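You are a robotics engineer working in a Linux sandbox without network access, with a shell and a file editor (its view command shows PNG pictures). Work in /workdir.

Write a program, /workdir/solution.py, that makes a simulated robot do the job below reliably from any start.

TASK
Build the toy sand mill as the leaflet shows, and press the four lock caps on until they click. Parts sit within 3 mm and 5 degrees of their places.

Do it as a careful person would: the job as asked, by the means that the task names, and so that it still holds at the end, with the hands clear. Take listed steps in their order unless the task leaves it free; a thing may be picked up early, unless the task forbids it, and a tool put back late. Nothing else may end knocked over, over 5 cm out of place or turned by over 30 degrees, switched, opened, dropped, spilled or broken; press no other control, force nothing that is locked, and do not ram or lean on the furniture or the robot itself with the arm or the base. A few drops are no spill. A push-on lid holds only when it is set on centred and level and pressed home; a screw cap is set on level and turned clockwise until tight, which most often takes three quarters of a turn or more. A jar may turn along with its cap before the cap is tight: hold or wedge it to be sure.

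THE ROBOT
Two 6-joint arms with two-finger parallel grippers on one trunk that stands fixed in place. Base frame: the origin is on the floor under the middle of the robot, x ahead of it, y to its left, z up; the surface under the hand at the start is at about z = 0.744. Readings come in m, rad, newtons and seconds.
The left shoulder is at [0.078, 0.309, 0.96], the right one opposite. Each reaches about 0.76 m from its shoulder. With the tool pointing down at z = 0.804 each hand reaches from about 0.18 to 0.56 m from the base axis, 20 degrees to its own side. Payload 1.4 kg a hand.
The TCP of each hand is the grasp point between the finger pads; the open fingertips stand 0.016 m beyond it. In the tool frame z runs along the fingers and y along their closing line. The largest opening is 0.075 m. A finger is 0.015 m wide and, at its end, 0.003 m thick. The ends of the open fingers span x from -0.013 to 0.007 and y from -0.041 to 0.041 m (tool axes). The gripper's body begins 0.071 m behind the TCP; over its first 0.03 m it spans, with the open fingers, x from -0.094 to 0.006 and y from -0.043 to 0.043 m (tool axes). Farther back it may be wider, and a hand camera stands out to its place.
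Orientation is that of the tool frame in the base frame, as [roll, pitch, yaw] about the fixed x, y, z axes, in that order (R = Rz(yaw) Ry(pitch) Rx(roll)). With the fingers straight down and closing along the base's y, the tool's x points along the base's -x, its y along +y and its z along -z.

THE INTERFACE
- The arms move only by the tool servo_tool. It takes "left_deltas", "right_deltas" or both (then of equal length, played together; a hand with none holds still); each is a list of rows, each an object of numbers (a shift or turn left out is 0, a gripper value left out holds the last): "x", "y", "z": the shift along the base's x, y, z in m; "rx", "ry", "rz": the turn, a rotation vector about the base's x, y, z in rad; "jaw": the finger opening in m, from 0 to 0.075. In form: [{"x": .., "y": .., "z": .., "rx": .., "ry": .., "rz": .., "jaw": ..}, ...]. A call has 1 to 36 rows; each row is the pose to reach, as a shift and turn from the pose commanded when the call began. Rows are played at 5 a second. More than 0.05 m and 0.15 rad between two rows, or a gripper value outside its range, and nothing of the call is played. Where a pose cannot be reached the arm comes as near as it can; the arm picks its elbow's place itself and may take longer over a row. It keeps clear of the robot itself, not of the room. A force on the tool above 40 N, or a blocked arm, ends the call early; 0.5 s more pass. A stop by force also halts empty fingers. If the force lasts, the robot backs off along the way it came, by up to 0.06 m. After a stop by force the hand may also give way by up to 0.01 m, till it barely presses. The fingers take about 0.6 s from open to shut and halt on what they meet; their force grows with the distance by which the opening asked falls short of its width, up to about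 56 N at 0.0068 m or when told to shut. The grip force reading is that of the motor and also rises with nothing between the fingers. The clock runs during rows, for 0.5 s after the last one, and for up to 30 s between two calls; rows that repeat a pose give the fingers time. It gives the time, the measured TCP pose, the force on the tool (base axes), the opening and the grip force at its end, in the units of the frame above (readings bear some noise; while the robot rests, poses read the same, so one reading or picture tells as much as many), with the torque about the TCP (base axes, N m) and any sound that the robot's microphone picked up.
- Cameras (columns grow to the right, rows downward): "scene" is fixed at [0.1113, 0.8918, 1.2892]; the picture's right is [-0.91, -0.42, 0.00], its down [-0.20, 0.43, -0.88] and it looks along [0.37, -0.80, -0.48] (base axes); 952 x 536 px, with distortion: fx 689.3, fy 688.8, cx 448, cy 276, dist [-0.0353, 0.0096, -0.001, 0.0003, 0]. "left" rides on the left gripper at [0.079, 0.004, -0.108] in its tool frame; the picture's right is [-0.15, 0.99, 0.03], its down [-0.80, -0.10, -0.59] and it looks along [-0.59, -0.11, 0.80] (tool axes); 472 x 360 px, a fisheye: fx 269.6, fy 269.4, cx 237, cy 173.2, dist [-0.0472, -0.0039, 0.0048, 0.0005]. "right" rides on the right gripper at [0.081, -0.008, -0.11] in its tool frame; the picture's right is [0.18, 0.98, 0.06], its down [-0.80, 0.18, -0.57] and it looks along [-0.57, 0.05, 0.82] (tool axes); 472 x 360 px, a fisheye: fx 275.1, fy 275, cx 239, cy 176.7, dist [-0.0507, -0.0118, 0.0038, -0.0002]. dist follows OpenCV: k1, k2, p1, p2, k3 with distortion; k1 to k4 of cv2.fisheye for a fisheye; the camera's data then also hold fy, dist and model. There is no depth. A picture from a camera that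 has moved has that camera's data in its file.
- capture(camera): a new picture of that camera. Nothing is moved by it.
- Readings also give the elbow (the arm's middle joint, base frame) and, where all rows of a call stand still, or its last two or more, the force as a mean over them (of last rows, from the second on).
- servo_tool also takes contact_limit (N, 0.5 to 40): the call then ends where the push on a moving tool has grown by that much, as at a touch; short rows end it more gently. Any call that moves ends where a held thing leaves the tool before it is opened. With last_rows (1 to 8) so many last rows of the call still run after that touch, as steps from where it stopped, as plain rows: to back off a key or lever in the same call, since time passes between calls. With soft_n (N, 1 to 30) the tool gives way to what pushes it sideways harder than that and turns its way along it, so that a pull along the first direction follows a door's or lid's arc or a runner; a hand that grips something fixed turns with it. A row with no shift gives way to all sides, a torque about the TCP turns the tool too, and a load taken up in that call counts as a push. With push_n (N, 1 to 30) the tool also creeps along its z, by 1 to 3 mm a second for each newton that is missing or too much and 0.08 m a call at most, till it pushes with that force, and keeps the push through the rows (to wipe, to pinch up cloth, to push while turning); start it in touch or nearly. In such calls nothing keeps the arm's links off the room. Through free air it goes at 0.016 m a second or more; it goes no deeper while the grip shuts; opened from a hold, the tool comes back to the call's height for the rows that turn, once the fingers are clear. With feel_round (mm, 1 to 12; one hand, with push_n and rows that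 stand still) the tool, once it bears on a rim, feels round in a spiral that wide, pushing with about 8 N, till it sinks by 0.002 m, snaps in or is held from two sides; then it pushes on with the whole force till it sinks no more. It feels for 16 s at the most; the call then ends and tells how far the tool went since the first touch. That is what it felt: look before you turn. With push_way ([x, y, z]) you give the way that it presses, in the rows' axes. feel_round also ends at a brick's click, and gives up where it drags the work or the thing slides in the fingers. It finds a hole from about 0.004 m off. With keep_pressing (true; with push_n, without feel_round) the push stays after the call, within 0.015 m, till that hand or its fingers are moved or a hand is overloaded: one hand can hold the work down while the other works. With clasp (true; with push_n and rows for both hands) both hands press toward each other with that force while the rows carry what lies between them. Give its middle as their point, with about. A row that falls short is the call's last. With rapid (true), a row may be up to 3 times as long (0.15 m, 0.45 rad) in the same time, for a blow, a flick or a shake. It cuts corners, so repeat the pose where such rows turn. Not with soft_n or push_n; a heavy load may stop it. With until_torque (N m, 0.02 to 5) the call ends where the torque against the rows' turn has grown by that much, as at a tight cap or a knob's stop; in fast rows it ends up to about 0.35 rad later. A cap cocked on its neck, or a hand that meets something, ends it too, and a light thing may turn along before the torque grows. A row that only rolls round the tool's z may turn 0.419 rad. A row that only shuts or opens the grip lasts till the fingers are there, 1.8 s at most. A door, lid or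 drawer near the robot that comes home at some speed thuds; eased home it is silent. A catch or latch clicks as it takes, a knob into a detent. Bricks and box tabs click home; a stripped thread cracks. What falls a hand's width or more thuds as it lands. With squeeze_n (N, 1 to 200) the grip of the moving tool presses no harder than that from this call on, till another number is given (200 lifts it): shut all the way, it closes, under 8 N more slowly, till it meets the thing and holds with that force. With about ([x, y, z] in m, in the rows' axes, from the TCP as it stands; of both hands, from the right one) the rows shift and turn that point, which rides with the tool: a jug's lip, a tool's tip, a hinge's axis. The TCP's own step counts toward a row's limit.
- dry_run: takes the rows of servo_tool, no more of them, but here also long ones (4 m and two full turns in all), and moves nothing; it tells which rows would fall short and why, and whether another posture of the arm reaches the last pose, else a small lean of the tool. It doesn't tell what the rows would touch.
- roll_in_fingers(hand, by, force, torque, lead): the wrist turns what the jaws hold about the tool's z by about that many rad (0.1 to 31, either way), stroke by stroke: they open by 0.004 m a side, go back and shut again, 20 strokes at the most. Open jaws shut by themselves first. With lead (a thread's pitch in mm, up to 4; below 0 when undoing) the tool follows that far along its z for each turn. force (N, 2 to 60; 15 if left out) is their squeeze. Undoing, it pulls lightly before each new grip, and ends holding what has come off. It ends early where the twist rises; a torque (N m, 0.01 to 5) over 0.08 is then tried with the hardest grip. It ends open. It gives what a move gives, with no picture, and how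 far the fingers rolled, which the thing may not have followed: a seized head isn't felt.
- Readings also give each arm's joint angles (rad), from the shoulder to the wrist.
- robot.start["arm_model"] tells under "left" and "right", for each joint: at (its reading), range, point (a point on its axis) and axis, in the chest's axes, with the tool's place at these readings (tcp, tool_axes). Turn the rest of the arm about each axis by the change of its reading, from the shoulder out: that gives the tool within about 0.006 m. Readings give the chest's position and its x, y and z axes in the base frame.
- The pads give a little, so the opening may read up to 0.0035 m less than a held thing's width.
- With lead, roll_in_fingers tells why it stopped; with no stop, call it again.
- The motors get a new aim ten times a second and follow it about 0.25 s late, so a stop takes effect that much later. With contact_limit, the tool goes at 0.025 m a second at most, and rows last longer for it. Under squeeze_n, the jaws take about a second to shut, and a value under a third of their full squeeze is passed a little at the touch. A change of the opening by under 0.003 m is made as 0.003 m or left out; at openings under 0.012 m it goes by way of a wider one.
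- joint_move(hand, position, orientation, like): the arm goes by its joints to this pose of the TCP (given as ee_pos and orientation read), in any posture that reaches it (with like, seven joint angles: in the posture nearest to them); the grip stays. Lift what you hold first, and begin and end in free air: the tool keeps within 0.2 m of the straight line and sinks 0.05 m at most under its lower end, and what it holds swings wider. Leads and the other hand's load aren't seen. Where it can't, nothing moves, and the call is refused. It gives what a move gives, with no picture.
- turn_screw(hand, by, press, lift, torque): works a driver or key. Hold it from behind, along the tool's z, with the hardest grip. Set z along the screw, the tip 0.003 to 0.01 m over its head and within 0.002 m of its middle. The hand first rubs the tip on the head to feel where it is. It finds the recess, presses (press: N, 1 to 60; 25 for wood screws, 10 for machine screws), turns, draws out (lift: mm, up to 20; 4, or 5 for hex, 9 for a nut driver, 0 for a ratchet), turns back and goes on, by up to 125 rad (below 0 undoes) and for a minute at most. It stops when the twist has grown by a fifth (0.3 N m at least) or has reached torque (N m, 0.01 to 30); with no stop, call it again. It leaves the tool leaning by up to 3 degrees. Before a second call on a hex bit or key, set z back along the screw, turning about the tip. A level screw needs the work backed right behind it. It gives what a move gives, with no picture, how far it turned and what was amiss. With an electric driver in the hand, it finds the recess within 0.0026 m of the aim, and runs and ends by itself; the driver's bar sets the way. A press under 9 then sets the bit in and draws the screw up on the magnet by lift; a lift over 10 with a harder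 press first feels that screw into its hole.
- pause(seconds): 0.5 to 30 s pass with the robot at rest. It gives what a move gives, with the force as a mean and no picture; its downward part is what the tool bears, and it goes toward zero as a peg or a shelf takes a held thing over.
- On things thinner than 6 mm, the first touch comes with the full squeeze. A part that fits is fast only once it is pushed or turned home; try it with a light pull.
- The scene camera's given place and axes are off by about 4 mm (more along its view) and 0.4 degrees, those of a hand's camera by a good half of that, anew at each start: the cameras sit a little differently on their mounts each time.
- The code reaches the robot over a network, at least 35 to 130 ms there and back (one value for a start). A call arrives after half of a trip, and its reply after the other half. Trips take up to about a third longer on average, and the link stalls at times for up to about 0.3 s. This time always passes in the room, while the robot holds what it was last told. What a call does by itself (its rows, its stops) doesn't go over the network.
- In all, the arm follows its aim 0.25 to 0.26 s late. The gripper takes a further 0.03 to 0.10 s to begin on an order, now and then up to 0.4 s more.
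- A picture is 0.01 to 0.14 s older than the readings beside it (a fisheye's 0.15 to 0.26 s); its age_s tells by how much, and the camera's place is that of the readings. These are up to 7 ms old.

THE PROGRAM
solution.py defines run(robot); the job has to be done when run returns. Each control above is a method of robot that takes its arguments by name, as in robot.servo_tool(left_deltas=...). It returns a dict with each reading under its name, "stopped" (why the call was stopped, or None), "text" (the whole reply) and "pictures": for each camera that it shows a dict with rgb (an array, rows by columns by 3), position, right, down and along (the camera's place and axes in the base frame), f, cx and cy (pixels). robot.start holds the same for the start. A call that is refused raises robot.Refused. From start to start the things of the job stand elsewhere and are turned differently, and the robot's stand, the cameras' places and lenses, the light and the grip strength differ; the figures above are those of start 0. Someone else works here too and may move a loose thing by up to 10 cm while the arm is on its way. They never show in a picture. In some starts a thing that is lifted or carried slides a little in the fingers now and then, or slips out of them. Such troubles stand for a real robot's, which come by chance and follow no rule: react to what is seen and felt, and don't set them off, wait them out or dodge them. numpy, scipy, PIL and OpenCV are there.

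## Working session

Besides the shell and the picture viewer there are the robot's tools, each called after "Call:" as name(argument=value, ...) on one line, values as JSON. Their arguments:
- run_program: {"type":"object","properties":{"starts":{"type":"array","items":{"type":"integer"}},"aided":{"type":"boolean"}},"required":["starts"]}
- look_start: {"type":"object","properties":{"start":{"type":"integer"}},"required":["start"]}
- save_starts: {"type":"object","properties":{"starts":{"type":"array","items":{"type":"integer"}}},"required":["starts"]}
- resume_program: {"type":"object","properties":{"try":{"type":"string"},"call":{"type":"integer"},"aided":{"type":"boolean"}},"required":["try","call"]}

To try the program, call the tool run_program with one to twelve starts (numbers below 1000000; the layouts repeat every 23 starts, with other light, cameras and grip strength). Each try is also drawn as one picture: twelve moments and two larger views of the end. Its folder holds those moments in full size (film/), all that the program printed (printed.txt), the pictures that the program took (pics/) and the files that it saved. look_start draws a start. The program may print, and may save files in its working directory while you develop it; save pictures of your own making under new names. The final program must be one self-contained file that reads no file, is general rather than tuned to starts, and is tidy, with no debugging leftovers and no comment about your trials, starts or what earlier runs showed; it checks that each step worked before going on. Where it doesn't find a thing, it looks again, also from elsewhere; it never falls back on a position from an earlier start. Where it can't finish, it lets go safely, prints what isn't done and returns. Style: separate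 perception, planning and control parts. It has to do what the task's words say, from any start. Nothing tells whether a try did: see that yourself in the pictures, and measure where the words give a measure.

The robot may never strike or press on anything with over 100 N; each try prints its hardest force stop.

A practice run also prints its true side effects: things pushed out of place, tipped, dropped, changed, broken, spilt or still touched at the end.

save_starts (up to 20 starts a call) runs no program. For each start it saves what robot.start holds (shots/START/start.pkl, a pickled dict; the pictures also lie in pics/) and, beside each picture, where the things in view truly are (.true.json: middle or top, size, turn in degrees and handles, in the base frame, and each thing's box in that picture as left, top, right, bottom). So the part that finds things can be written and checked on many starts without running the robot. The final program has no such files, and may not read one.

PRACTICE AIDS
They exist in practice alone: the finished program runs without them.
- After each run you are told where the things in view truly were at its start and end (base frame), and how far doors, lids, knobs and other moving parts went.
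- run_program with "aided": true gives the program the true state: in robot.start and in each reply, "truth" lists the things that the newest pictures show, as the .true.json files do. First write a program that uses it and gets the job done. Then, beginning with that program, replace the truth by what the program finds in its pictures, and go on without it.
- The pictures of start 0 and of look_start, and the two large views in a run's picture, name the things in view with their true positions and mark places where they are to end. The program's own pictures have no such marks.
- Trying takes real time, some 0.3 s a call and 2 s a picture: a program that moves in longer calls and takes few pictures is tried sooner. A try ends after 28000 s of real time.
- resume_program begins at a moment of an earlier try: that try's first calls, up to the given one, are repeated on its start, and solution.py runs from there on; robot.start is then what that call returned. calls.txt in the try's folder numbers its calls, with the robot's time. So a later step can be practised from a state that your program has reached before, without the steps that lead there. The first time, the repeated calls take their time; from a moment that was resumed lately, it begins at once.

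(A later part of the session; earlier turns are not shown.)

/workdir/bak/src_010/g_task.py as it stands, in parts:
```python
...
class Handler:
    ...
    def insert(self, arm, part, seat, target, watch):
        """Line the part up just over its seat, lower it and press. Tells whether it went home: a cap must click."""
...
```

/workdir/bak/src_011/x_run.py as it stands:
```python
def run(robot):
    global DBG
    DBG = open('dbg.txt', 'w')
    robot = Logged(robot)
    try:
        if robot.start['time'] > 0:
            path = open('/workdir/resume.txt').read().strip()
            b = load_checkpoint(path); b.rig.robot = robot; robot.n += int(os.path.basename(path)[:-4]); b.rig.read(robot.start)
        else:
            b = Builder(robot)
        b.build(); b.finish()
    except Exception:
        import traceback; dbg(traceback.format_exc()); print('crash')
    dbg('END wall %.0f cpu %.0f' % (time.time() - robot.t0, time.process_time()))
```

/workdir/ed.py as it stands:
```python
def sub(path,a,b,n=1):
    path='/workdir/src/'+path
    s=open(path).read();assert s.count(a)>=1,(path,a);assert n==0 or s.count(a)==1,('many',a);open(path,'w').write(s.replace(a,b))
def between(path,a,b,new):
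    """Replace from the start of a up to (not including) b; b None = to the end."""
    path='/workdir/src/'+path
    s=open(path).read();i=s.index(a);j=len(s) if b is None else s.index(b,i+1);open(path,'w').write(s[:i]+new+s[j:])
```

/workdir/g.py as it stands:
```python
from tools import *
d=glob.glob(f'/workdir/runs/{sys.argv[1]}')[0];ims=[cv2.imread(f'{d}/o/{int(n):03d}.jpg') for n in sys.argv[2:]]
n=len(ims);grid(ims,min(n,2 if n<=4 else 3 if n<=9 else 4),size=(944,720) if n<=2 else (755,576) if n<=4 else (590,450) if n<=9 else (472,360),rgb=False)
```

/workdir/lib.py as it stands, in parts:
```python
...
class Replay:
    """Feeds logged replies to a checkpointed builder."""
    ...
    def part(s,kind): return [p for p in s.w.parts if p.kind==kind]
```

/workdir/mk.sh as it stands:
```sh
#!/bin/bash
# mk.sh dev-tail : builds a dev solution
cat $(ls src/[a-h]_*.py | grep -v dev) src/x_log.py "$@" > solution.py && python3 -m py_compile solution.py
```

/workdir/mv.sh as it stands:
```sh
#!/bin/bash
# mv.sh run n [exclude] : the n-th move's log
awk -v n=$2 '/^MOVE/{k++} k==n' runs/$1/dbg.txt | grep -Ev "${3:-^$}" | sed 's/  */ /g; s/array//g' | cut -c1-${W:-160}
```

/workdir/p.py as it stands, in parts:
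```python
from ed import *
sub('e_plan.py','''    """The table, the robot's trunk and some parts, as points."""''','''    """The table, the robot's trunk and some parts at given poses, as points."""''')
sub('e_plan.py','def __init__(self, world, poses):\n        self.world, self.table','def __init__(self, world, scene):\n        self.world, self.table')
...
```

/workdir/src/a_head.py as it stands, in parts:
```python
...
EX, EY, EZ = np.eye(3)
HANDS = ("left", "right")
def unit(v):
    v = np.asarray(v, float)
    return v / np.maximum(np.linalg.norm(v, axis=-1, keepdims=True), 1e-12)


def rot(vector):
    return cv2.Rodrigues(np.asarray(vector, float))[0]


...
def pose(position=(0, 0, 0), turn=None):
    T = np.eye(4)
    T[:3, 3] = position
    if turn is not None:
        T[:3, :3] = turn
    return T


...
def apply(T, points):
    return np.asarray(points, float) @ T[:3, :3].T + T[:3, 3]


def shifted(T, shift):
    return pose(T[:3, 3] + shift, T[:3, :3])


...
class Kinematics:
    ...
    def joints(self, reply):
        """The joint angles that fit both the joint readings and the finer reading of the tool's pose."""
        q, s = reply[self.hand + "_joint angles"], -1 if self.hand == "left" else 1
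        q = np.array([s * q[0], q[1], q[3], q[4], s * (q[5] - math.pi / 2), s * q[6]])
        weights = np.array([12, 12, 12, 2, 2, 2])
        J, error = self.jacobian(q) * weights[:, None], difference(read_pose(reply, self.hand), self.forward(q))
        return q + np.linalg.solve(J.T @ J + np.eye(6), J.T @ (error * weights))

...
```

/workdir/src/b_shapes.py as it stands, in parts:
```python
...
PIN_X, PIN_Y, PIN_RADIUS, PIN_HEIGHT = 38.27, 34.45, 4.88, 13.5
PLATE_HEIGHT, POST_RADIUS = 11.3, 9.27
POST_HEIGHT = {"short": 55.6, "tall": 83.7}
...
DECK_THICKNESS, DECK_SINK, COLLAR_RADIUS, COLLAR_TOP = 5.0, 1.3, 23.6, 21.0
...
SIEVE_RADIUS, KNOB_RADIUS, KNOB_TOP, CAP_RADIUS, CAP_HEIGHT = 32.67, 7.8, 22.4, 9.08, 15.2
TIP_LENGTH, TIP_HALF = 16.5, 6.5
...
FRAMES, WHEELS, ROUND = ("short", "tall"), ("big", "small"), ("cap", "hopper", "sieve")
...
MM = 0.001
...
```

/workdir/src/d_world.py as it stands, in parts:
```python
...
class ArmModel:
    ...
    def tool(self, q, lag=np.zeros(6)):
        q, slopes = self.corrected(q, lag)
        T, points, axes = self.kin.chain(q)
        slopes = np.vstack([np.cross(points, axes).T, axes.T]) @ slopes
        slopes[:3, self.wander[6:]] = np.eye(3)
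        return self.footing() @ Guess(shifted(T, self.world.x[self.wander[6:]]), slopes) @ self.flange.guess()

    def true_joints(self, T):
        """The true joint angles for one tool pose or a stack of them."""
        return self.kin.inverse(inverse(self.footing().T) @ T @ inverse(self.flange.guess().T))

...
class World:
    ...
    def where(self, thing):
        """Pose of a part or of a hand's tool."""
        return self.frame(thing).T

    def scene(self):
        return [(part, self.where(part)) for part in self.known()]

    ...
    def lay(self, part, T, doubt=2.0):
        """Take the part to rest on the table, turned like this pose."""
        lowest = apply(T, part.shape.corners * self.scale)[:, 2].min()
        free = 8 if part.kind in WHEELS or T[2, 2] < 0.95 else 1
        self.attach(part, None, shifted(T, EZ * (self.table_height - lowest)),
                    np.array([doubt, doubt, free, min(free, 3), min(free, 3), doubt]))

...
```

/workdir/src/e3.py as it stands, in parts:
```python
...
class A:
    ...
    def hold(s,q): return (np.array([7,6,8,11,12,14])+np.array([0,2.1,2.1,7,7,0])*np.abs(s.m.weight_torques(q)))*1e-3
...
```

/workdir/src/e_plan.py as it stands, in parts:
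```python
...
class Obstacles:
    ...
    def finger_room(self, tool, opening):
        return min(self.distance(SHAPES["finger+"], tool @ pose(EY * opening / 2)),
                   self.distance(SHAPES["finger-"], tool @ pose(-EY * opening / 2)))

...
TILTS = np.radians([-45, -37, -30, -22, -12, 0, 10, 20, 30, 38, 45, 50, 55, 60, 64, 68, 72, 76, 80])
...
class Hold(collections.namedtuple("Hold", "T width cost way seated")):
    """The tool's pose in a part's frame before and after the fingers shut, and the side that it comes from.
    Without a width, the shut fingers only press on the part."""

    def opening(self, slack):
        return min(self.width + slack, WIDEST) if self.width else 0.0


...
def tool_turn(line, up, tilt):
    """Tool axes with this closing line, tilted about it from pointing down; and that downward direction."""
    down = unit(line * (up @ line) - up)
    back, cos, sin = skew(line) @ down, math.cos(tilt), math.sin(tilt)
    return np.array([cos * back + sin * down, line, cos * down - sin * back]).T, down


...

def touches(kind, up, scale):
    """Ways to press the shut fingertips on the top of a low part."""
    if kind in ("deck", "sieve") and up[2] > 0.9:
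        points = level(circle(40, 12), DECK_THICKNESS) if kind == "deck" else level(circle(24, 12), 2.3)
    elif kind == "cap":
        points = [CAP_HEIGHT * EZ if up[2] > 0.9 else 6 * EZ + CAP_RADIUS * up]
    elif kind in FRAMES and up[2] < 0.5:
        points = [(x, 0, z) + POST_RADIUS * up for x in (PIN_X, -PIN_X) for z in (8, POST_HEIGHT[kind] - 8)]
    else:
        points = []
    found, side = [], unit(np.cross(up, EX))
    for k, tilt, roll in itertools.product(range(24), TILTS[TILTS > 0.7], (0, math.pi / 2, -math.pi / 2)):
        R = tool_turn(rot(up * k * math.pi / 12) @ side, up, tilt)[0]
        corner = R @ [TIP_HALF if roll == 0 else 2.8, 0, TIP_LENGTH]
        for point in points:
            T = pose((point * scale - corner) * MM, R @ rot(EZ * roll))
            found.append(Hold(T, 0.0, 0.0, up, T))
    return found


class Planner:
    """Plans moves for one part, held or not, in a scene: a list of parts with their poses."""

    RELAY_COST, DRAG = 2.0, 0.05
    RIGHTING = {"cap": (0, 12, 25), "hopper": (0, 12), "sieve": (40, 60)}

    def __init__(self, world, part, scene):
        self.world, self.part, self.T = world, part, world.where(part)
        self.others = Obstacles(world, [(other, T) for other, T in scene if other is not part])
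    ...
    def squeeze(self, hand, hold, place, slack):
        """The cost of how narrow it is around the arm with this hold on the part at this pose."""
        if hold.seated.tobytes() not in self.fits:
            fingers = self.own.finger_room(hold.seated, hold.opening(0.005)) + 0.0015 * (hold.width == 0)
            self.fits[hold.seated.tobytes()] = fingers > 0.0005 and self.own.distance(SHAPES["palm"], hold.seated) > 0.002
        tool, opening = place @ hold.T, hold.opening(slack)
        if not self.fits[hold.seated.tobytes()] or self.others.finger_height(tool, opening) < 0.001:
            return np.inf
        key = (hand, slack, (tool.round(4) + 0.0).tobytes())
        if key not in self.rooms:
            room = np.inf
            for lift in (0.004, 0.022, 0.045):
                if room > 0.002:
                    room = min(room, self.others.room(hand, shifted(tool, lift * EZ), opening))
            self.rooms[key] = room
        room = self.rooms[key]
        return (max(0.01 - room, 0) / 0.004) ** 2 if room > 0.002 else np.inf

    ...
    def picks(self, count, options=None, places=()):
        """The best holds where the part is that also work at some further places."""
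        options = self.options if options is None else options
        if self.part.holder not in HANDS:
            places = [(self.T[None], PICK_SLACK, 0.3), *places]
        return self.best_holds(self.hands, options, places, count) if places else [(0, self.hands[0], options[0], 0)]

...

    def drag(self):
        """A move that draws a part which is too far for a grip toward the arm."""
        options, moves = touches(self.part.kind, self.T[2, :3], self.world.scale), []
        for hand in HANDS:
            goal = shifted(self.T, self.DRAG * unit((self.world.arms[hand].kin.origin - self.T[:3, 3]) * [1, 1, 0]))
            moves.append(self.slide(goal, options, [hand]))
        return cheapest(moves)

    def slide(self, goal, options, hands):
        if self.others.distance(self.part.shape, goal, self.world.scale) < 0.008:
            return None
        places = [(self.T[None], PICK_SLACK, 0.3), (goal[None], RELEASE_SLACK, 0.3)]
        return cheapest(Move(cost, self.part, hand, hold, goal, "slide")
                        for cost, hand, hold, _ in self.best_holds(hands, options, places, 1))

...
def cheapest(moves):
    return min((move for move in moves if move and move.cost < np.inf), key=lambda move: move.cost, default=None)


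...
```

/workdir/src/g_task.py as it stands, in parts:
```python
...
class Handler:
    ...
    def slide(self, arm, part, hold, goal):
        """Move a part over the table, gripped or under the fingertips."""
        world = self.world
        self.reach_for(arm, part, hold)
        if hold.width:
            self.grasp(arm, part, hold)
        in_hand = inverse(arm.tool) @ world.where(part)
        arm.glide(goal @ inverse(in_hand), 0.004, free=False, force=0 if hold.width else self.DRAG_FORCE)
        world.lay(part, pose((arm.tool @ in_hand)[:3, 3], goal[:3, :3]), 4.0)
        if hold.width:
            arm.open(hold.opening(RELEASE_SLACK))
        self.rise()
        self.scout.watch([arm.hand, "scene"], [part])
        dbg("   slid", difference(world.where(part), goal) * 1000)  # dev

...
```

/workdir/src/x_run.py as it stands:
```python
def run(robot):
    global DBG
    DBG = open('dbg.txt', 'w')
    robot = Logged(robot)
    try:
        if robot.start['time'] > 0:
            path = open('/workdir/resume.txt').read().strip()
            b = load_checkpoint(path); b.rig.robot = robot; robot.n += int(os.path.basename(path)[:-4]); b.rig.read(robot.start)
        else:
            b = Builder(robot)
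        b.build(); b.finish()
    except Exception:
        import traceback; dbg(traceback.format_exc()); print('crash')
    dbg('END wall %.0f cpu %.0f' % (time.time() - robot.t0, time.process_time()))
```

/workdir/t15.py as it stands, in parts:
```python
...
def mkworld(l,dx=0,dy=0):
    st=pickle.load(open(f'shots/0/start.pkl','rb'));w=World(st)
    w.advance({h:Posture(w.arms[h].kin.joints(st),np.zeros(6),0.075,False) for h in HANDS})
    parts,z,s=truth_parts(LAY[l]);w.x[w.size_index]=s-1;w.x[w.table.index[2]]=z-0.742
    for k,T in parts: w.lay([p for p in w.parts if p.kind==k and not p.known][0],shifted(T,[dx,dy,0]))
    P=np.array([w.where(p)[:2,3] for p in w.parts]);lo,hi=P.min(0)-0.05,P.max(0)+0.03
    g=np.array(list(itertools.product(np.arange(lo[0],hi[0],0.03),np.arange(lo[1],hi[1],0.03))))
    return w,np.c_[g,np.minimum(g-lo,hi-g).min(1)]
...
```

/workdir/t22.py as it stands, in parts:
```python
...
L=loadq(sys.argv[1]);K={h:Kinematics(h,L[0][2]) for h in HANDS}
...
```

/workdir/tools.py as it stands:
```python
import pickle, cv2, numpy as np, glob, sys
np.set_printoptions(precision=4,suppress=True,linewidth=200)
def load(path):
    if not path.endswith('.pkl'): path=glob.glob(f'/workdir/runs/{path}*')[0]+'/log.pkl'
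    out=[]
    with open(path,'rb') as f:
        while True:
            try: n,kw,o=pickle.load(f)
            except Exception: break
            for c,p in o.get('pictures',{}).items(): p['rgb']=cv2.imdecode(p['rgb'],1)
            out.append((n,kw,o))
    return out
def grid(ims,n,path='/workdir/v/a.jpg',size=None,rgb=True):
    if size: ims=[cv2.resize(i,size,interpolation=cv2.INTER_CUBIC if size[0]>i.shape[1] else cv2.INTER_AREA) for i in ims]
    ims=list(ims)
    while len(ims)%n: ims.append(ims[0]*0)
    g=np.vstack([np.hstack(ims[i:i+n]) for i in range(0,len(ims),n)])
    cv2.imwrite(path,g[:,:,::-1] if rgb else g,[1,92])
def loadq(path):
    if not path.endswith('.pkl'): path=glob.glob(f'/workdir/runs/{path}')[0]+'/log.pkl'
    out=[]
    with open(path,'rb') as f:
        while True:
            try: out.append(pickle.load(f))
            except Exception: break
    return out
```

```bash
cd /workdir && ./mv.sh 012_start40 1; ./mv.sh 012_start40 2; cat t22.py; cat > t41.py <<'EOF'
from lib import *
np.set_printoptions(precision=3,suppress=True,linewidth=200)
run,c0,c1,h=sys.argv[1],int(sys.argv[2]),int(sys.argv[3]),sys.argv[4]
R=Replay(run,c0);w=R.w;a=w.arms[h];np.set_printoptions(precision=2);print(w.x[a.terms[:6]]*1000,w.x[a.shift]*1000,w.table_height)
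for n in range(c0+1,c1):
    k,kw,o=R.L[n]
    if k=='capture': print(n,kw,[t['centre'] for t in o.get('truth',[]) if sys.argv[5] in t['name'] and t['centre'][0]>0.66]);continue
    q=a.kin.joints(o);T=a.tool(q).T;print(n,len(kw.get(h+'_deltas',[])),q,apply(T,[0,0,0.0165])*1000,T[:3,2],o[h+'_force'],o[h+'_finger_gap'],o['stopped'])
EOF
python3 t41.py 012_start40 24 36 right cap; python3 g.py 012_start40 14 15 16 17
```

```text
MOVE cap right tilt 0 width 0 slide cost 1.8 [ 766.7 -119.3 746. ] -> [ 718.2 -131.7 746. ] call 24 wall 69 cpu 13
 pic 14 right cap 31/1.00
 pic 15 right cap 27/1.00
 seen [ 0.5 0. -1.3 -3.8 -1.1 -5.4]
 settle [ 1. -0.1 -1.4 -8.1 -4.2 -0.2]
 settle [ 0.9 -0.1 -1.4 -13.9 -5.8 3.3]
 settle [ 1.1 -0.5 -1.4 -4.1 -2.4 -3.2]
 settle [ 1. -0. -1.4 -9.4 -5. 6. ]
 regain cap
 pic 16 right cap 33/0.00
 pic 17 scene cap 16/0.00
SETBACK the lock cap isn't where it was
 pic 18 right cap 15/1.00
 pic 19 scene cap 15/1.00
 pic 20 right cap 13/1.00
 pic 21 scene cap 15/1.00
 examined cap [ 710. -135.1 746.7] True [ 766.1 -119.7 747. ] 1.0
MOVE cap right tilt 0 width 0 slide cost 3.6 [ 766.1 -119.7 747. ] -> [ 717.7 -132.1 747. ] call 45 wall 119 cpu 19
 pic 22 right cap 30/1.00
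 pic 23 right cap 24/0.96
 seen [ -0.3 2.1 -1.1 -0.4 -0.8 -15.3]
 settle [ -0.3 1.7 -1.6 -12.3 -2.6 -10.1]
 settle [ -0.4 1.4 -1.6 -6.7 -2. -18.6]
 settle [ -0.1 0.7 -1.5 -8.3 -2.9 -20. ]
 settle [ -0.3 1. -1.4 -8.2 -3.1 -21. ]
 regain cap
 pic 24 right cap 36/0.00
 pic 25 scene cap 0/0.00
SETBACK the lock cap isn't where it was
 pic 26 right cap 13/1.00
 pic 27 scene cap 15/1.00
 pic 28 right cap 15/1.00
 pic 29 scene cap 15/1.00
 examined cap [ 708.6 -134.7 747.1] True [ 770.6 -118.9 747.3] 1.0
from lib import *
L=loadq(sys.argv[1]);K={h:Kinematics(h,L[0][2]) for h in HANDS}
for i in range(int(sys.argv[2]),int(sys.argv[3])):
    n,kw,o=L[i]
    if n=='capture': continue
    h='left' if 'left_deltas' in kw else 'right'
    print(i,len(kw.get(h+'_deltas',[])),o['time'],K[h].joints(o),o[h+'_ee_pos'],o[h+'_finger_gap'],o[h+'_grip_force'],o[h+'_force'])
    if str(i) in sys.argv[4:]:
        for r in kw[h+'_deltas']: print('    ',np.array(list(r.values())))
[-13.36   1.16   2.53 -13.74 -24.41  -6.7 ] [ 0.12 -1.01  0.65] 0.7460267988488108
25 36 [-0.27  0.74  1.09  0.64 -0.13 -1.15] [ 631.77 -481.82  939.62] [ 0.64 -0.03 -0.77] [-5.1, 1.5, -1.1] 0.0 None
26 23 [ 0.28  1.3   0.82  0.09 -0.18 -1.71] [ 764.46 -114.04  802.04] [ 0.7   0.41 -0.58] [0.1, 0.8, 1.0] 0.0 None
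27 {'camera': 'right'} [[0.759, -0.116, 0.756]]
28 8 [ 0.27  1.39  0.8   0.01 -0.19 -1.71] [ 765.72 -120.58  763.83] [ 0.71  0.41 -0.58] [-6.5, -1.9, 1.5] 0.0 None
29 {'camera': 'right'} [[0.759, -0.116, 0.756]]
30 4 [ 0.27  1.39  0.8   0.01 -0.19 -1.7 ] [ 765.36 -120.31  764.12] [ 0.71  0.41 -0.58] [-2.5, -0.9, 1.0] 0.0 None
31 4 [ 0.27  1.39  0.8   0.01 -0.19 -1.7 ] [ 765.41 -120.27  764.24] [ 0.71  0.41 -0.58] [-1.5, 0.4, 0.9] 0.0 None
32 4 [ 0.27  1.39  0.8   0.01 -0.19 -1.71] [ 765.32 -119.88  764.21] [ 0.71  0.41 -0.58] [-3.5, -0.1, 0.6] 0.0 None
33 4 [ 0.27  1.39  0.8   0.01 -0.19 -1.7 ] [ 765.4  -120.46  764.2 ] [ 0.71  0.4  -0.58] [-1.4, -0.6, 1.2] 0.0 None
34 18 [ 0.28  1.18  1.29 -0.23 -0.18 -1.68] [ 709.87 -133.5   747.86] [ 0.69  0.39 -0.61] [5.7, 0.9, 0.6] 0.0 None
35 9 [ 0.27  1.08  1.31 -0.15 -0.18 -1.68] [ 710.37 -137.05  786.03] [ 0.69  0.39 -0.61] [3.8, 3.0, -2.2] 0.0 None
```

View /workdir/v/a.jpg

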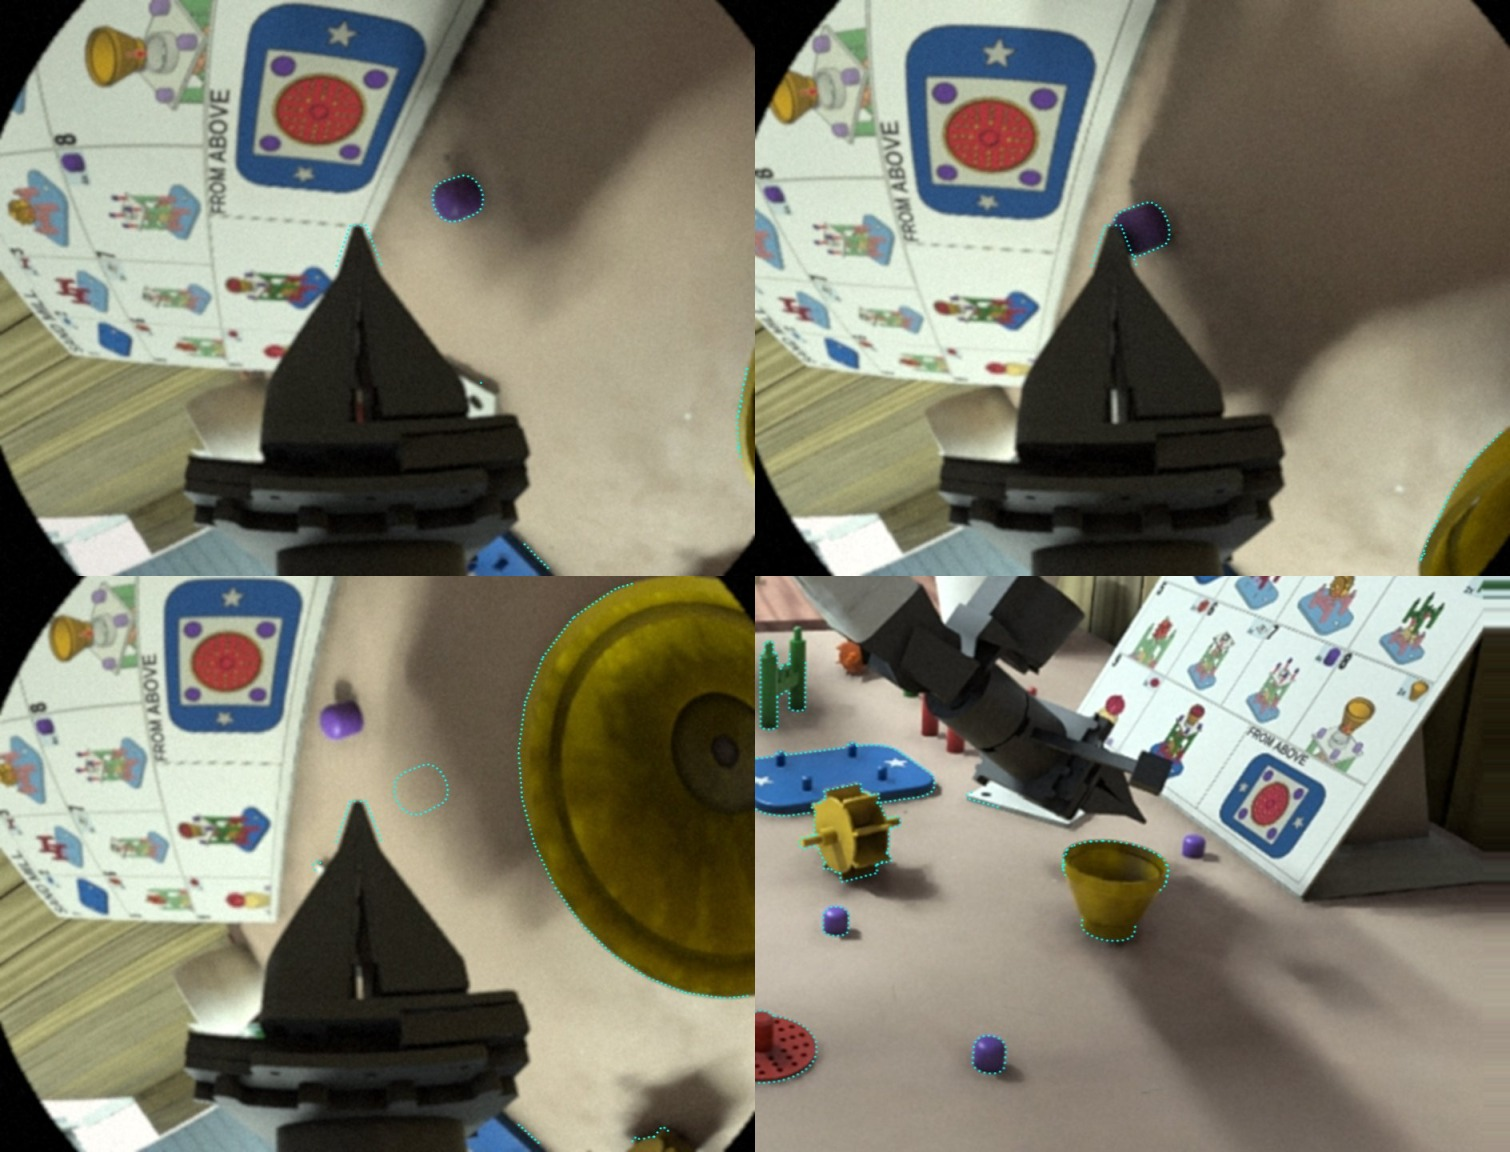

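```bash
cd /workdir && grep -E "slide|slid|SETBACK" runs/010_start17/dbg.txt runs/010_start16/dbg.txt runs/012_start16/dbg.txt | cut -c1-190; python3 - <<'EOF'
from t15 import *
w,spots=mkworld(17);print(w.arms['right'].kin.origin)
for l,kind in((17,'cap'),(16,'deck')):
  w,spots=mkworld(l);p=max([p for p in w.parts if p.kind==kind],key=lambda p:w.where(p)[0,3]);T=w.where(p);u=unit((w.arms['right'].kin.origin-T[:3,3])*[1,1,0]);print(T[:3,3],np.linalg.norm((w.arms['right'].kin.origin-T[:3,3])[:2]))
  for d in range(0,80,3):
    w.lay(p,shifted(T,u*d/1000));pk=Planner(w,p,[]).picks(1)
    if pk: print(d,pk[0][0],w.arms['right'].true_joints(w.where(p)@pk[0][2].T));break
EOF
python3 g.py 010_start17 15 16 17 18
```

```text
runs/010_start17/dbg.txt:MOVE cap right tilt 0 width 0 slide cost 1.3 [ 773.4 -120.6  747.1] -> [ 724.9 -132.8  747.1] call 24 wall 63 cpu 12
runs/010_start17/dbg.txt:   slid [ -5.7  -5.5   0.8   0.    0.  -20.8]
runs/010_start17/dbg.txt:SETBACK the sand hopper isn't where it was
runs/010_start17/dbg.txt:SETBACK the hopper sieve doesn't seem to sit right
runs/010_start17/dbg.txt:SETBACK no way is seen to fit a hopper sieve
runs/010_start17/dbg.txt:SETBACK no way is seen to fit a hopper sieve
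runs/010_start17/dbg.txt:SETBACK no way is seen to fit a hopper sieve
runs/010_start17/dbg.txt:SETBACK no way is seen to fit a hopper sieve
runs/010_start17/dbg.txt:SETBACK no way is seen to fit a hopper sieve
runs/010_start17/dbg.txt:SETBACK no way is seen to fit a hopper sieve
runs/010_start17/dbg.txt:SETBACK no way is seen to fit a hopper sieve
runs/010_start17/dbg.txt:SETBACK no way is seen to fit a hopper sieve
runs/010_start16/dbg.txt:MOVE base left tilt 30 width 10 slide cost 3.1 [605.6 -32.5 735.5] -> [574.2 -47.9 735.5] call 24 wall 84 cpu 35
runs/010_start16/dbg.txt:   slid [  9.5   1.4  -1.9   1.7   2.  125.7]
runs/010_start16/dbg.txt:MOVE deck right tilt 0 width 0 slide cost 1.5 [ 800.5 -215.1  733.7] -> [ 750.8 -220.8  733.7] call 39 wall 118 cpu 38
runs/010_start16/dbg.txt:   slid [ 34.9   9.9  -0.    2.4   5.2 205.3]
runs/010_start16/dbg.txt:MOVE deck right tilt 0 width 0 slide cost 1.2 [ 785.7 -210.9  733.7] -> [ 736.  -217.   733.7] call 50 wall 146 cpu 42
runs/010_start16/dbg.txt:   slid [49.1  6.7 -0.4 10.3  2.1  4.9]
runs/010_start16/dbg.txt:MOVE deck right tilt 0 width 0 slide cost 1.2 [ 785.1 -210.3  733.3] -> [ 735.5 -216.4  733.3] call 60 wall 167 cpu 47
runs/010_start16/dbg.txt:   slid [47.6  5.5  0.7 -1.6 -5.4 -0.2]
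runs/010_start16/dbg.txt:MOVE deck right tilt 0 width 0 slide cost 1.1 [ 783.1 -210.9  734. ] -> [ 733.5 -217.   734. ] call 72 wall 190 cpu 51
runs/010_start16/dbg.txt:   slid [27.4  4.1 -0.  -0.4 -3.7 62.5]
runs/010_start16/dbg.txt:SETBACK the top deck doesn't go in
runs/012_start16/dbg.txt:MOVE base right tilt 30 width 10 slide cost 3.3 [602.5 -17.6 731.1] -> [571.5 -33.8 731.1] call 24 wall 103 cpu 36
runs/012_start16/dbg.txt:   slid [ 3.4  5.3  0.2  0.5  0.9 90.2]
runs/012_start16/dbg.txt:MOVE deck right tilt 0 width 0 slide cost 1.9 [ 798.7 -200.7  731.3] -> [ 749.1 -207.4  731.3] call 36 wall 135 cpu 39
runs/012_start16/dbg.txt:   slid [ 13.4   4.9   1.3  -8.    7.6 118.2]
runs/012_start16/dbg.txt:MOVE deck right tilt 0 width 0 slide cost 1.0 [ 762.7 -202.3  732.6] -> [ 713.2 -209.2  732.6] call 63 wall 190 cpu 47
runs/012_start16/dbg.txt:   slid [16.1  3.2 -0.3  0.7 -0.9 56.3]
runs/012_start16/dbg.txt:SETBACK stopped in row 9 (right hand): the held thing left the tool; the commanded pose is now the measured one
runs/012_start16/dbg.txt:SETBACK the sand hopper doesn't seem to sit right
[ 0.06 -0.3   0.96]
[ 0.759  -0.116   0.7482] 0.7228118704061245
27 4.749585503423819 [0.2629 1.4571 0.496  0.3161 0.0276 0.0232]
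[ 0.786  -0.198   0.7307] 0.7331302749170845
21 7.598994807135707 [0.1571 1.5337 0.4448 0.2058 0.0858 0.0602]
```

```bash
cd /workdir && cat > /tmp/e.py <<'EOF'
import sys; sys.path.insert(0,'/workdir')
from ed import *
between('e_plan.py','def touches(kind, up, scale):','class Planner:','''def hooks(kind, up, away, scale):
    """Ways to lay the flank of the shut fingers over an edge of a low part, with the tips pointing this way."""
    if up[2] > 0.9:
        edges = {"cap": [((CAP_HEIGHT - 4) * EZ + (CAP_RADIUS - 4) * away, 4)],
                 "sieve": [((KNOB_TOP - 1.5) * EZ + (KNOB_RADIUS - 1.5) * away, 1.5)],
                 "deck": [(COLLAR_TOP * EZ - (COLLAR_RADIUS - 2.5) * away, 0)]}.get(kind, [])
    elif kind in FRAMES:
        edges = [(np.array([x, 0, z]), POST_RADIUS) for x in (PIN_X, -PIN_X) for z in (8, POST_HEIGHT[kind] - 8)]
    else:
        edges = [(CAP_HEIGHT / 2 * EZ, CAP_RADIUS)] * (kind == "cap")
    found = []
    for (centre, radius), tilt, side in itertools.product(edges, np.radians([38, 45, 50, 55, 60]), (1, -1)):
        R = tool_turn(unit(np.cross(up, away)), up, tilt)[0]
        T = pose((centre * scale - R @ [4.7 + radius, 0, TIP_LENGTH - 10]) * MM, R @ rot(EZ * side * math.pi / 2))
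        found.append(Hold(T, 0.0, 10 * tilt, up, T))
    return found


''')
between('e_plan.py','    def drag(self):','    def slide(self','''    def drag(self):
        """A move that draws a part which is too far for a grip toward the arm."""
        moves = []
        for hand in HANDS:
            away = unit((self.T[:3, 3] - self.world.arms[hand].kin.origin) * [1, 1, 0])
            options = hooks(self.part.kind, self.T[2, :3], away @ self.T[:3, :3], self.world.scale)
            moves.append(self.slide(shifted(self.T, -self.DRAG * away), options, [hand]))
        return cheapest(moves)

''')
sub('e_plan.py','''            fingers = self.own.finger_room(hold.seated, hold.opening(0.005)) + 0.0015 * (hold.width == 0)
            self.fits[hold.seated.tobytes()] = fingers > 0.0005 and self.own''','''            fingers = not hold.width or self.own.finger_room(hold.seated, hold.opening(0.005)) > 0.0005
            self.fits[hold.seated.tobytes()] = fingers and self.own''')
sub('e_plan.py','Without a width, the shut fingers only press on the part.','Without a width, the shut fingers only hook the part.')
sub('g_task.py','gripped or under the fingertips.','gripped or hooked.')
EOF
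python3 /tmp/e.py; python3 t15.py 0 16 17; python3 t15.py 0.012 16 17; ./mv.sh 012_start16 16; ./mv.sh 012_start16 22 settle; ./mv.sh 012_start12 3
```

```text
16 33s ba:R30~(3) de:R0p9~(7) sh:L20>(3) sh:R30(1) sh:L20>(3) sh:R30(0) bi:R30(2) ta:L45p2(5) ta:L30p2(3) sm:L20>(6) sm:R30(3) de:R50>(5) de:R38(1) ca:R30(1) ca:R30(1) ca:R38(2) ca:R45(3) ho:R38(1) si:R38(2)
17 15s ca:R0p10~(13) sh:L30(1) sh:L38(1) bi:R20(2) ta:L20(1) ta:L30p2>(3) ta:L20(0) sm:L20(1) de:R50(3) ca:R30(1) ca:R30(1) ca:L38(2) ca:R50(4) ho:R38(1) si:R38(2)
16 36s ba:R30~(3) de:R0p10~(10) sh:L20>(3) sh:R30(1) sh:L20>(3) sh:R30(0) bi:R30(2) ta:L45p2(5) ta:L30p2(4) sm:L20>(6) sm:R30(3) de:R55>(9) de:R38(1) ca:R30(1) ca:R30(1) ca:R38(3) ca:R45(3) ho:R38(1) si:R38(2)
17 12s sh:L30(1) sh:L38(1) bi:R30(2) ta:L20(1) ta:L30p2>(3) ta:L20(0) sm:L20(2) de:R50(5) ca:R30(1) ca:R30(1) ca:L38(2) cap:NONE ho:R38(1) si:R38(2)
MOVE deck right tilt 38 width 46 fit cost 1.2 [441.7 162. 733.6] -> [567.9 -30.8 878.5] call 344 wall 640 cpu 73
 pic 130 right deck 190/0.97
 pic 131 right deck 174/0.83
 seen [-1.2 0.5 -0.5 3.1 5.6 2.8]
 gap 44.2 of 45.9
 pic 132 right deck 178/0.92
 pic 133 scene deck 55/0.78
 in hand [ 0.1 0.2 -0.8 3.6 0.3 2.5] gap 44.2
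 !! 353 ['stopped in row 9 (right hand): the held thing left the tool; the commanded pose is now the measured one']
SETBACK stopped in row 9 (right hand): the held thing left the tool; the commanded pose is now the measured one
 pic 134 right deck 120/0.99
 pic 135 scene deck 57/0.80
 pic 136 right deck 118/0.98
 pic 137 scene deck 57/0.85
 examined deck [444.3 162.4 733.7] True [445.4 162.6 733.8] 1.0
MOVE hopper right tilt 38 width 2 fit cost 1.0 [ 636.4 -298.3 734.2] -> [566.9 -31.3 886.6] call 503 wall 924 cpu 94
 pic 198 right hopper 107/0.92
 pic 199 right hopper 104/0.90
 seen [ 0.8 2.7 -2.2 3.2 2. 1.9]
 gap 0.8 of 1.9
 pic 200 right hopper 106/0.86
 pic 201 scene hopper 39/0.95
 in hand [ 2.3 -0.6 -0.3 1.4 -3.9 -16.6] gap 0.8
 pic 202 right hopper 110/0.80 base 0/0.00 deck 57/0.95
 pic 203 scene hopper 42/0.91 base 55/0.91 deck 33/0.89
 pic 204 right hopper 110/0.81 base 0/0.00 deck 81/0.94
 pic 205 scene hopper 40/0.86 base 55/0.89 deck 33/0.93
 seen [ 0.3 0.1 -0.1 -9.7 -9. 10.7]
 in [ 0.3 1. -3.9 -6.3 -12.5 10.8] [2.6 2.4 0.6]
 pic 206 right hopper 81/0.86 base 1/1.00 deck 114/0.93
 pic 207 scene hopper 26/0.96 base 55/0.93 deck 33/0.92
 seen [ 1.1 0.1 -1. -5.6 -17.8 18.8]
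 pic 208 right hopper 81/0.84 base 0/0.00 deck 114/0.93
 pic 209 scene hopper 25/0.92 base 55/0.91 deck 33/0.92
 seen [ 0.5 0.4 0.4 -8.6 -21.8 42.7]
 pic 210 right hopper 97/0.92 base 0/0.00 deck 44/0.97
 pic 211 scene hopper 33/0.73 base 55/0.93 deck 33/0.94
 RESULT [ -1.6 -1.9 0.5 -21. 5.5 -31. ] [2.5 0.8 1.2]
 TRUTH [ 0. 0. 183.5] z [156.7 210.3] yaw -43.0 tilt 0 base [0.557, -0.029, 0.743] -131.0
SETBACK the sand hopper doesn't seem to sit right
 pic 212 left base 62/0.98 tall 115/0.93 tall 52/0.85 short 72/0.96 short 29/0.86 hopper 52/0.86 big 45/0.34 small 26/0.34 deck 70/0.99 cap 0/0.00 cap 21/0.95 c
 pic 213 scene base 55/0.91 tall 30/1.00 tall 45/0.81 short 18/0.94 short 28/1.00 hopper 33/0.85 big 33/0.51 small 25/0.46 deck 32/0.91 cap 13/1.00 cap 11/1.00 
 pic 214 right base 55/0.96 tall 47/0.91 tall 96/0.92 short 36/0.94 short 60/0.97 hopper 50/0.81 big 55/0.37 small 30/0.35 deck 67/0.91 cap 26/1.00 cap 22/0.91 
 pic 215 scene base 55/0.92 tall 30/1.00 tall 45/0.78 short 18/0.99 short 30/0.97 hopper 27/0.78 big 33/0.69 small 25/0.38 deck 32/0.94 cap 13/1.00 cap 11/1.00 
 INSPECT gone ['small'] [('short', ([0.3, 0.1, 0.2])), ('short', ([0.1, 0.1, 0.5])), ('big', ([0.8, 0.3, 0.7])), ('tall', ([0.1, 0.3, 0.2])), ('tall', ([0.4, 0.
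MOVE big right tilt 30 width 33 fit cost 1.8 [ 605.2 -208.4 779.3] -> [385.7 70.6 798.4] call 79 wall 169 cpu 18
 regain big
 pic 36 right big 108/0.00
SETBACK the big paddle wheel isn't where it was
 pic 37 right big 117/0.92
 pic 38 scene big 0/0.00
 pic 39 right big 110/0.87
 pic 40 scene big 88/0.91
 examined big [ 605.1 -208.3 779.3] True [ 618.4 -274.1 779.2] 1.0
```

```bash
cd /workdir && cat > /tmp/e.py <<'EOF'
import sys; sys.path.insert(0,'/workdir')
from ed import *
between('e_plan.py','    for (centre, radius), tilt, side in itertools.product','class Planner:','''    for (centre, radius), tilt, overlap, side in itertools.product(edges, TILTS[TILTS > 0.6], (10, 6, 3), (1, -1)):
        R = tool_turn(unit(np.cross(up, away)), up, tilt)[0]
        T = pose((centre * scale - R @ [2.8 + 0.19 * overlap + radius, 0, TIP_LENGTH - overlap]) * MM,
                 R @ rot(EZ * side * math.pi / 2))
        found.append(Hold(T, 0.0, 15 * tilt + 2 * (10 - overlap), up, T))
    return found


''')
sub('e_plan.py','''        for hand in HANDS:
            away = unit((self.T[:3, 3] - self.world.arms[hand].kin.origin) * [1, 1, 0])''','''        for hand, swing in itertools.product(HANDS, (-0.2, 0, 0.2)):
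            away = rot(EZ * swing) @ unit((self.T[:3, 3] - self.world.arms[hand].kin.origin) * [1, 1, 0])''')
EOF
python3 /tmp/e.py; python3 - <<'EOF'
from t15 import *
np.set_printoptions(precision=2,suppress=True)
for l,kind in((17,'cap'),(16,'deck')):
  w,spots=mkworld(l);p=max([p for p in w.parts if p.kind==kind],key=lambda p:w.where(p)[0,3]);T=w.where(p)
  for d in range(-8,44,4):
    w.lay(p,shifted(T,EX*d/1000));m=Planner(w,p,w.scene()).drag();m2=Planner(w,p,[]).drag();m=m or m2
    if m: t=w.where(p)@m.hold.T;print(kind,d,'%.1f'%m.cost,m is m2,'tilt %.0f'%np.degrees(np.arccos(-t[2,2])),(apply(t,[0,0,0.0165])-w.where(p)[:3,3])*1000,w.arms['right'].true_joints(t))
EOF
```

```text
cap -8 10.7 False tilt 55 [16.29  8.07 12.41] [ 0.29  1.43  0.74  0.02 -0.14 -1.67]
cap -4 11.0 False tilt 55 [16.3   8.05 12.41] [ 0.29  1.46  0.68  0.05 -0.14 -1.67]
cap 0 12.1 False tilt 55 [16.31  8.03 12.41] [ 0.29  1.49  0.61  0.09 -0.14 -1.67]
cap 4 14.0 False tilt 55 [16.32  8.   12.41] [ 0.28  1.54  0.51  0.14 -0.14 -1.67]
cap 8 18.6 False tilt 55 [13.    6.35 14.08] [ 0.28  1.54  0.51  0.14 -0.14 -1.67]
cap 12 22.4 False tilt 60 [12.73  6.2  14.89] [ 0.28  1.5   0.65 -0.06 -0.15 -1.66]
cap 16 23.6 False tilt 60 [12.74  6.18 14.89] [ 0.28  1.54  0.57 -0.01 -0.15 -1.66]
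cap 20 26.3 False tilt 60 [10.15  4.91 15.9 ] [ 0.27  1.55  0.55 -0.   -0.15 -1.66]
cap 24 29.2 False tilt 60 [10.16  4.9  15.9 ] [ 0.27  1.61  0.43  0.06 -0.15 -1.66]
cap 28 22.7 True tilt 68 [17.51  0.84 15.34] [ 0.23  1.67  0.44 -0.15  0.16  1.64]
cap 32 26.1 True tilt 68 [13.52  0.63 16.13] [ 0.23  1.66  0.45 -0.15  0.17  1.64]
deck -8 9.7 False tilt 50 [-9.86 -1.4  17.71] [ 0.22  1.44  0.7   0.13  0.06 -1.52]
deck -4 10.3 False tilt 55 [-9.65 -1.36 18.65] [ 0.22  1.42  0.82 -0.05  0.06 -1.53]
deck 0 10.3 False tilt 55 [-9.65 -1.36 18.65] [ 0.22  1.44  0.76 -0.02  0.06 -1.53]
deck 4 10.6 False tilt 55 [-9.66 -1.35 18.65] [ 0.21  1.47  0.7   0.01  0.06 -1.53]
deck 8 11.4 False tilt 55 [-9.66 -1.34 18.65] [ 0.21  1.51  0.63  0.05  0.06 -1.53]
deck 12 11.9 False tilt 60 [-9.54 -1.32 19.61] [ 0.21  1.5   0.72 -0.12  0.07 -1.53]
deck 16 12.5 False tilt 60 [-9.54 -1.31 19.61] [ 0.21  1.53  0.66 -0.09  0.07 -1.53]
deck 20 14.0 False tilt 60 [-9.54 -1.3  19.61] [ 0.21  1.57  0.57 -0.05  0.06 -1.53]
deck 24 15.7 False tilt 60 [-9.54 -1.3  19.61] [ 0.21  1.62  0.47  0.01  0.06 -1.53]
deck 28 15.4 False tilt 64 [-9.06 -3.15 20.38] [ 0.15  1.55  0.67 -0.19 -0.17 -1.65]
deck 32 15.8 False tilt 64 [-9.06 -3.14 20.38] [ 0.15  1.59  0.59 -0.15 -0.17 -1.65]
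deck 36 17.4 False tilt 64 [-9.06 -3.13 20.38] [ 0.15  1.64  0.48 -0.09 -0.17 -1.65]
deck 40 22.0 False tilt 64 [-12.78  -4.41  21.45] [ 0.15  1.64  0.49 -0.09 -0.17 -1.65]
```

```bash
cd /workdir && ./mk.sh src/x_dbg.py src/x_run.py && df -h /workdir | tail -1 && du -sh runs
```

```text
/dev/vda        252G  8.3G   73G  11% /
6.7G	runs
```

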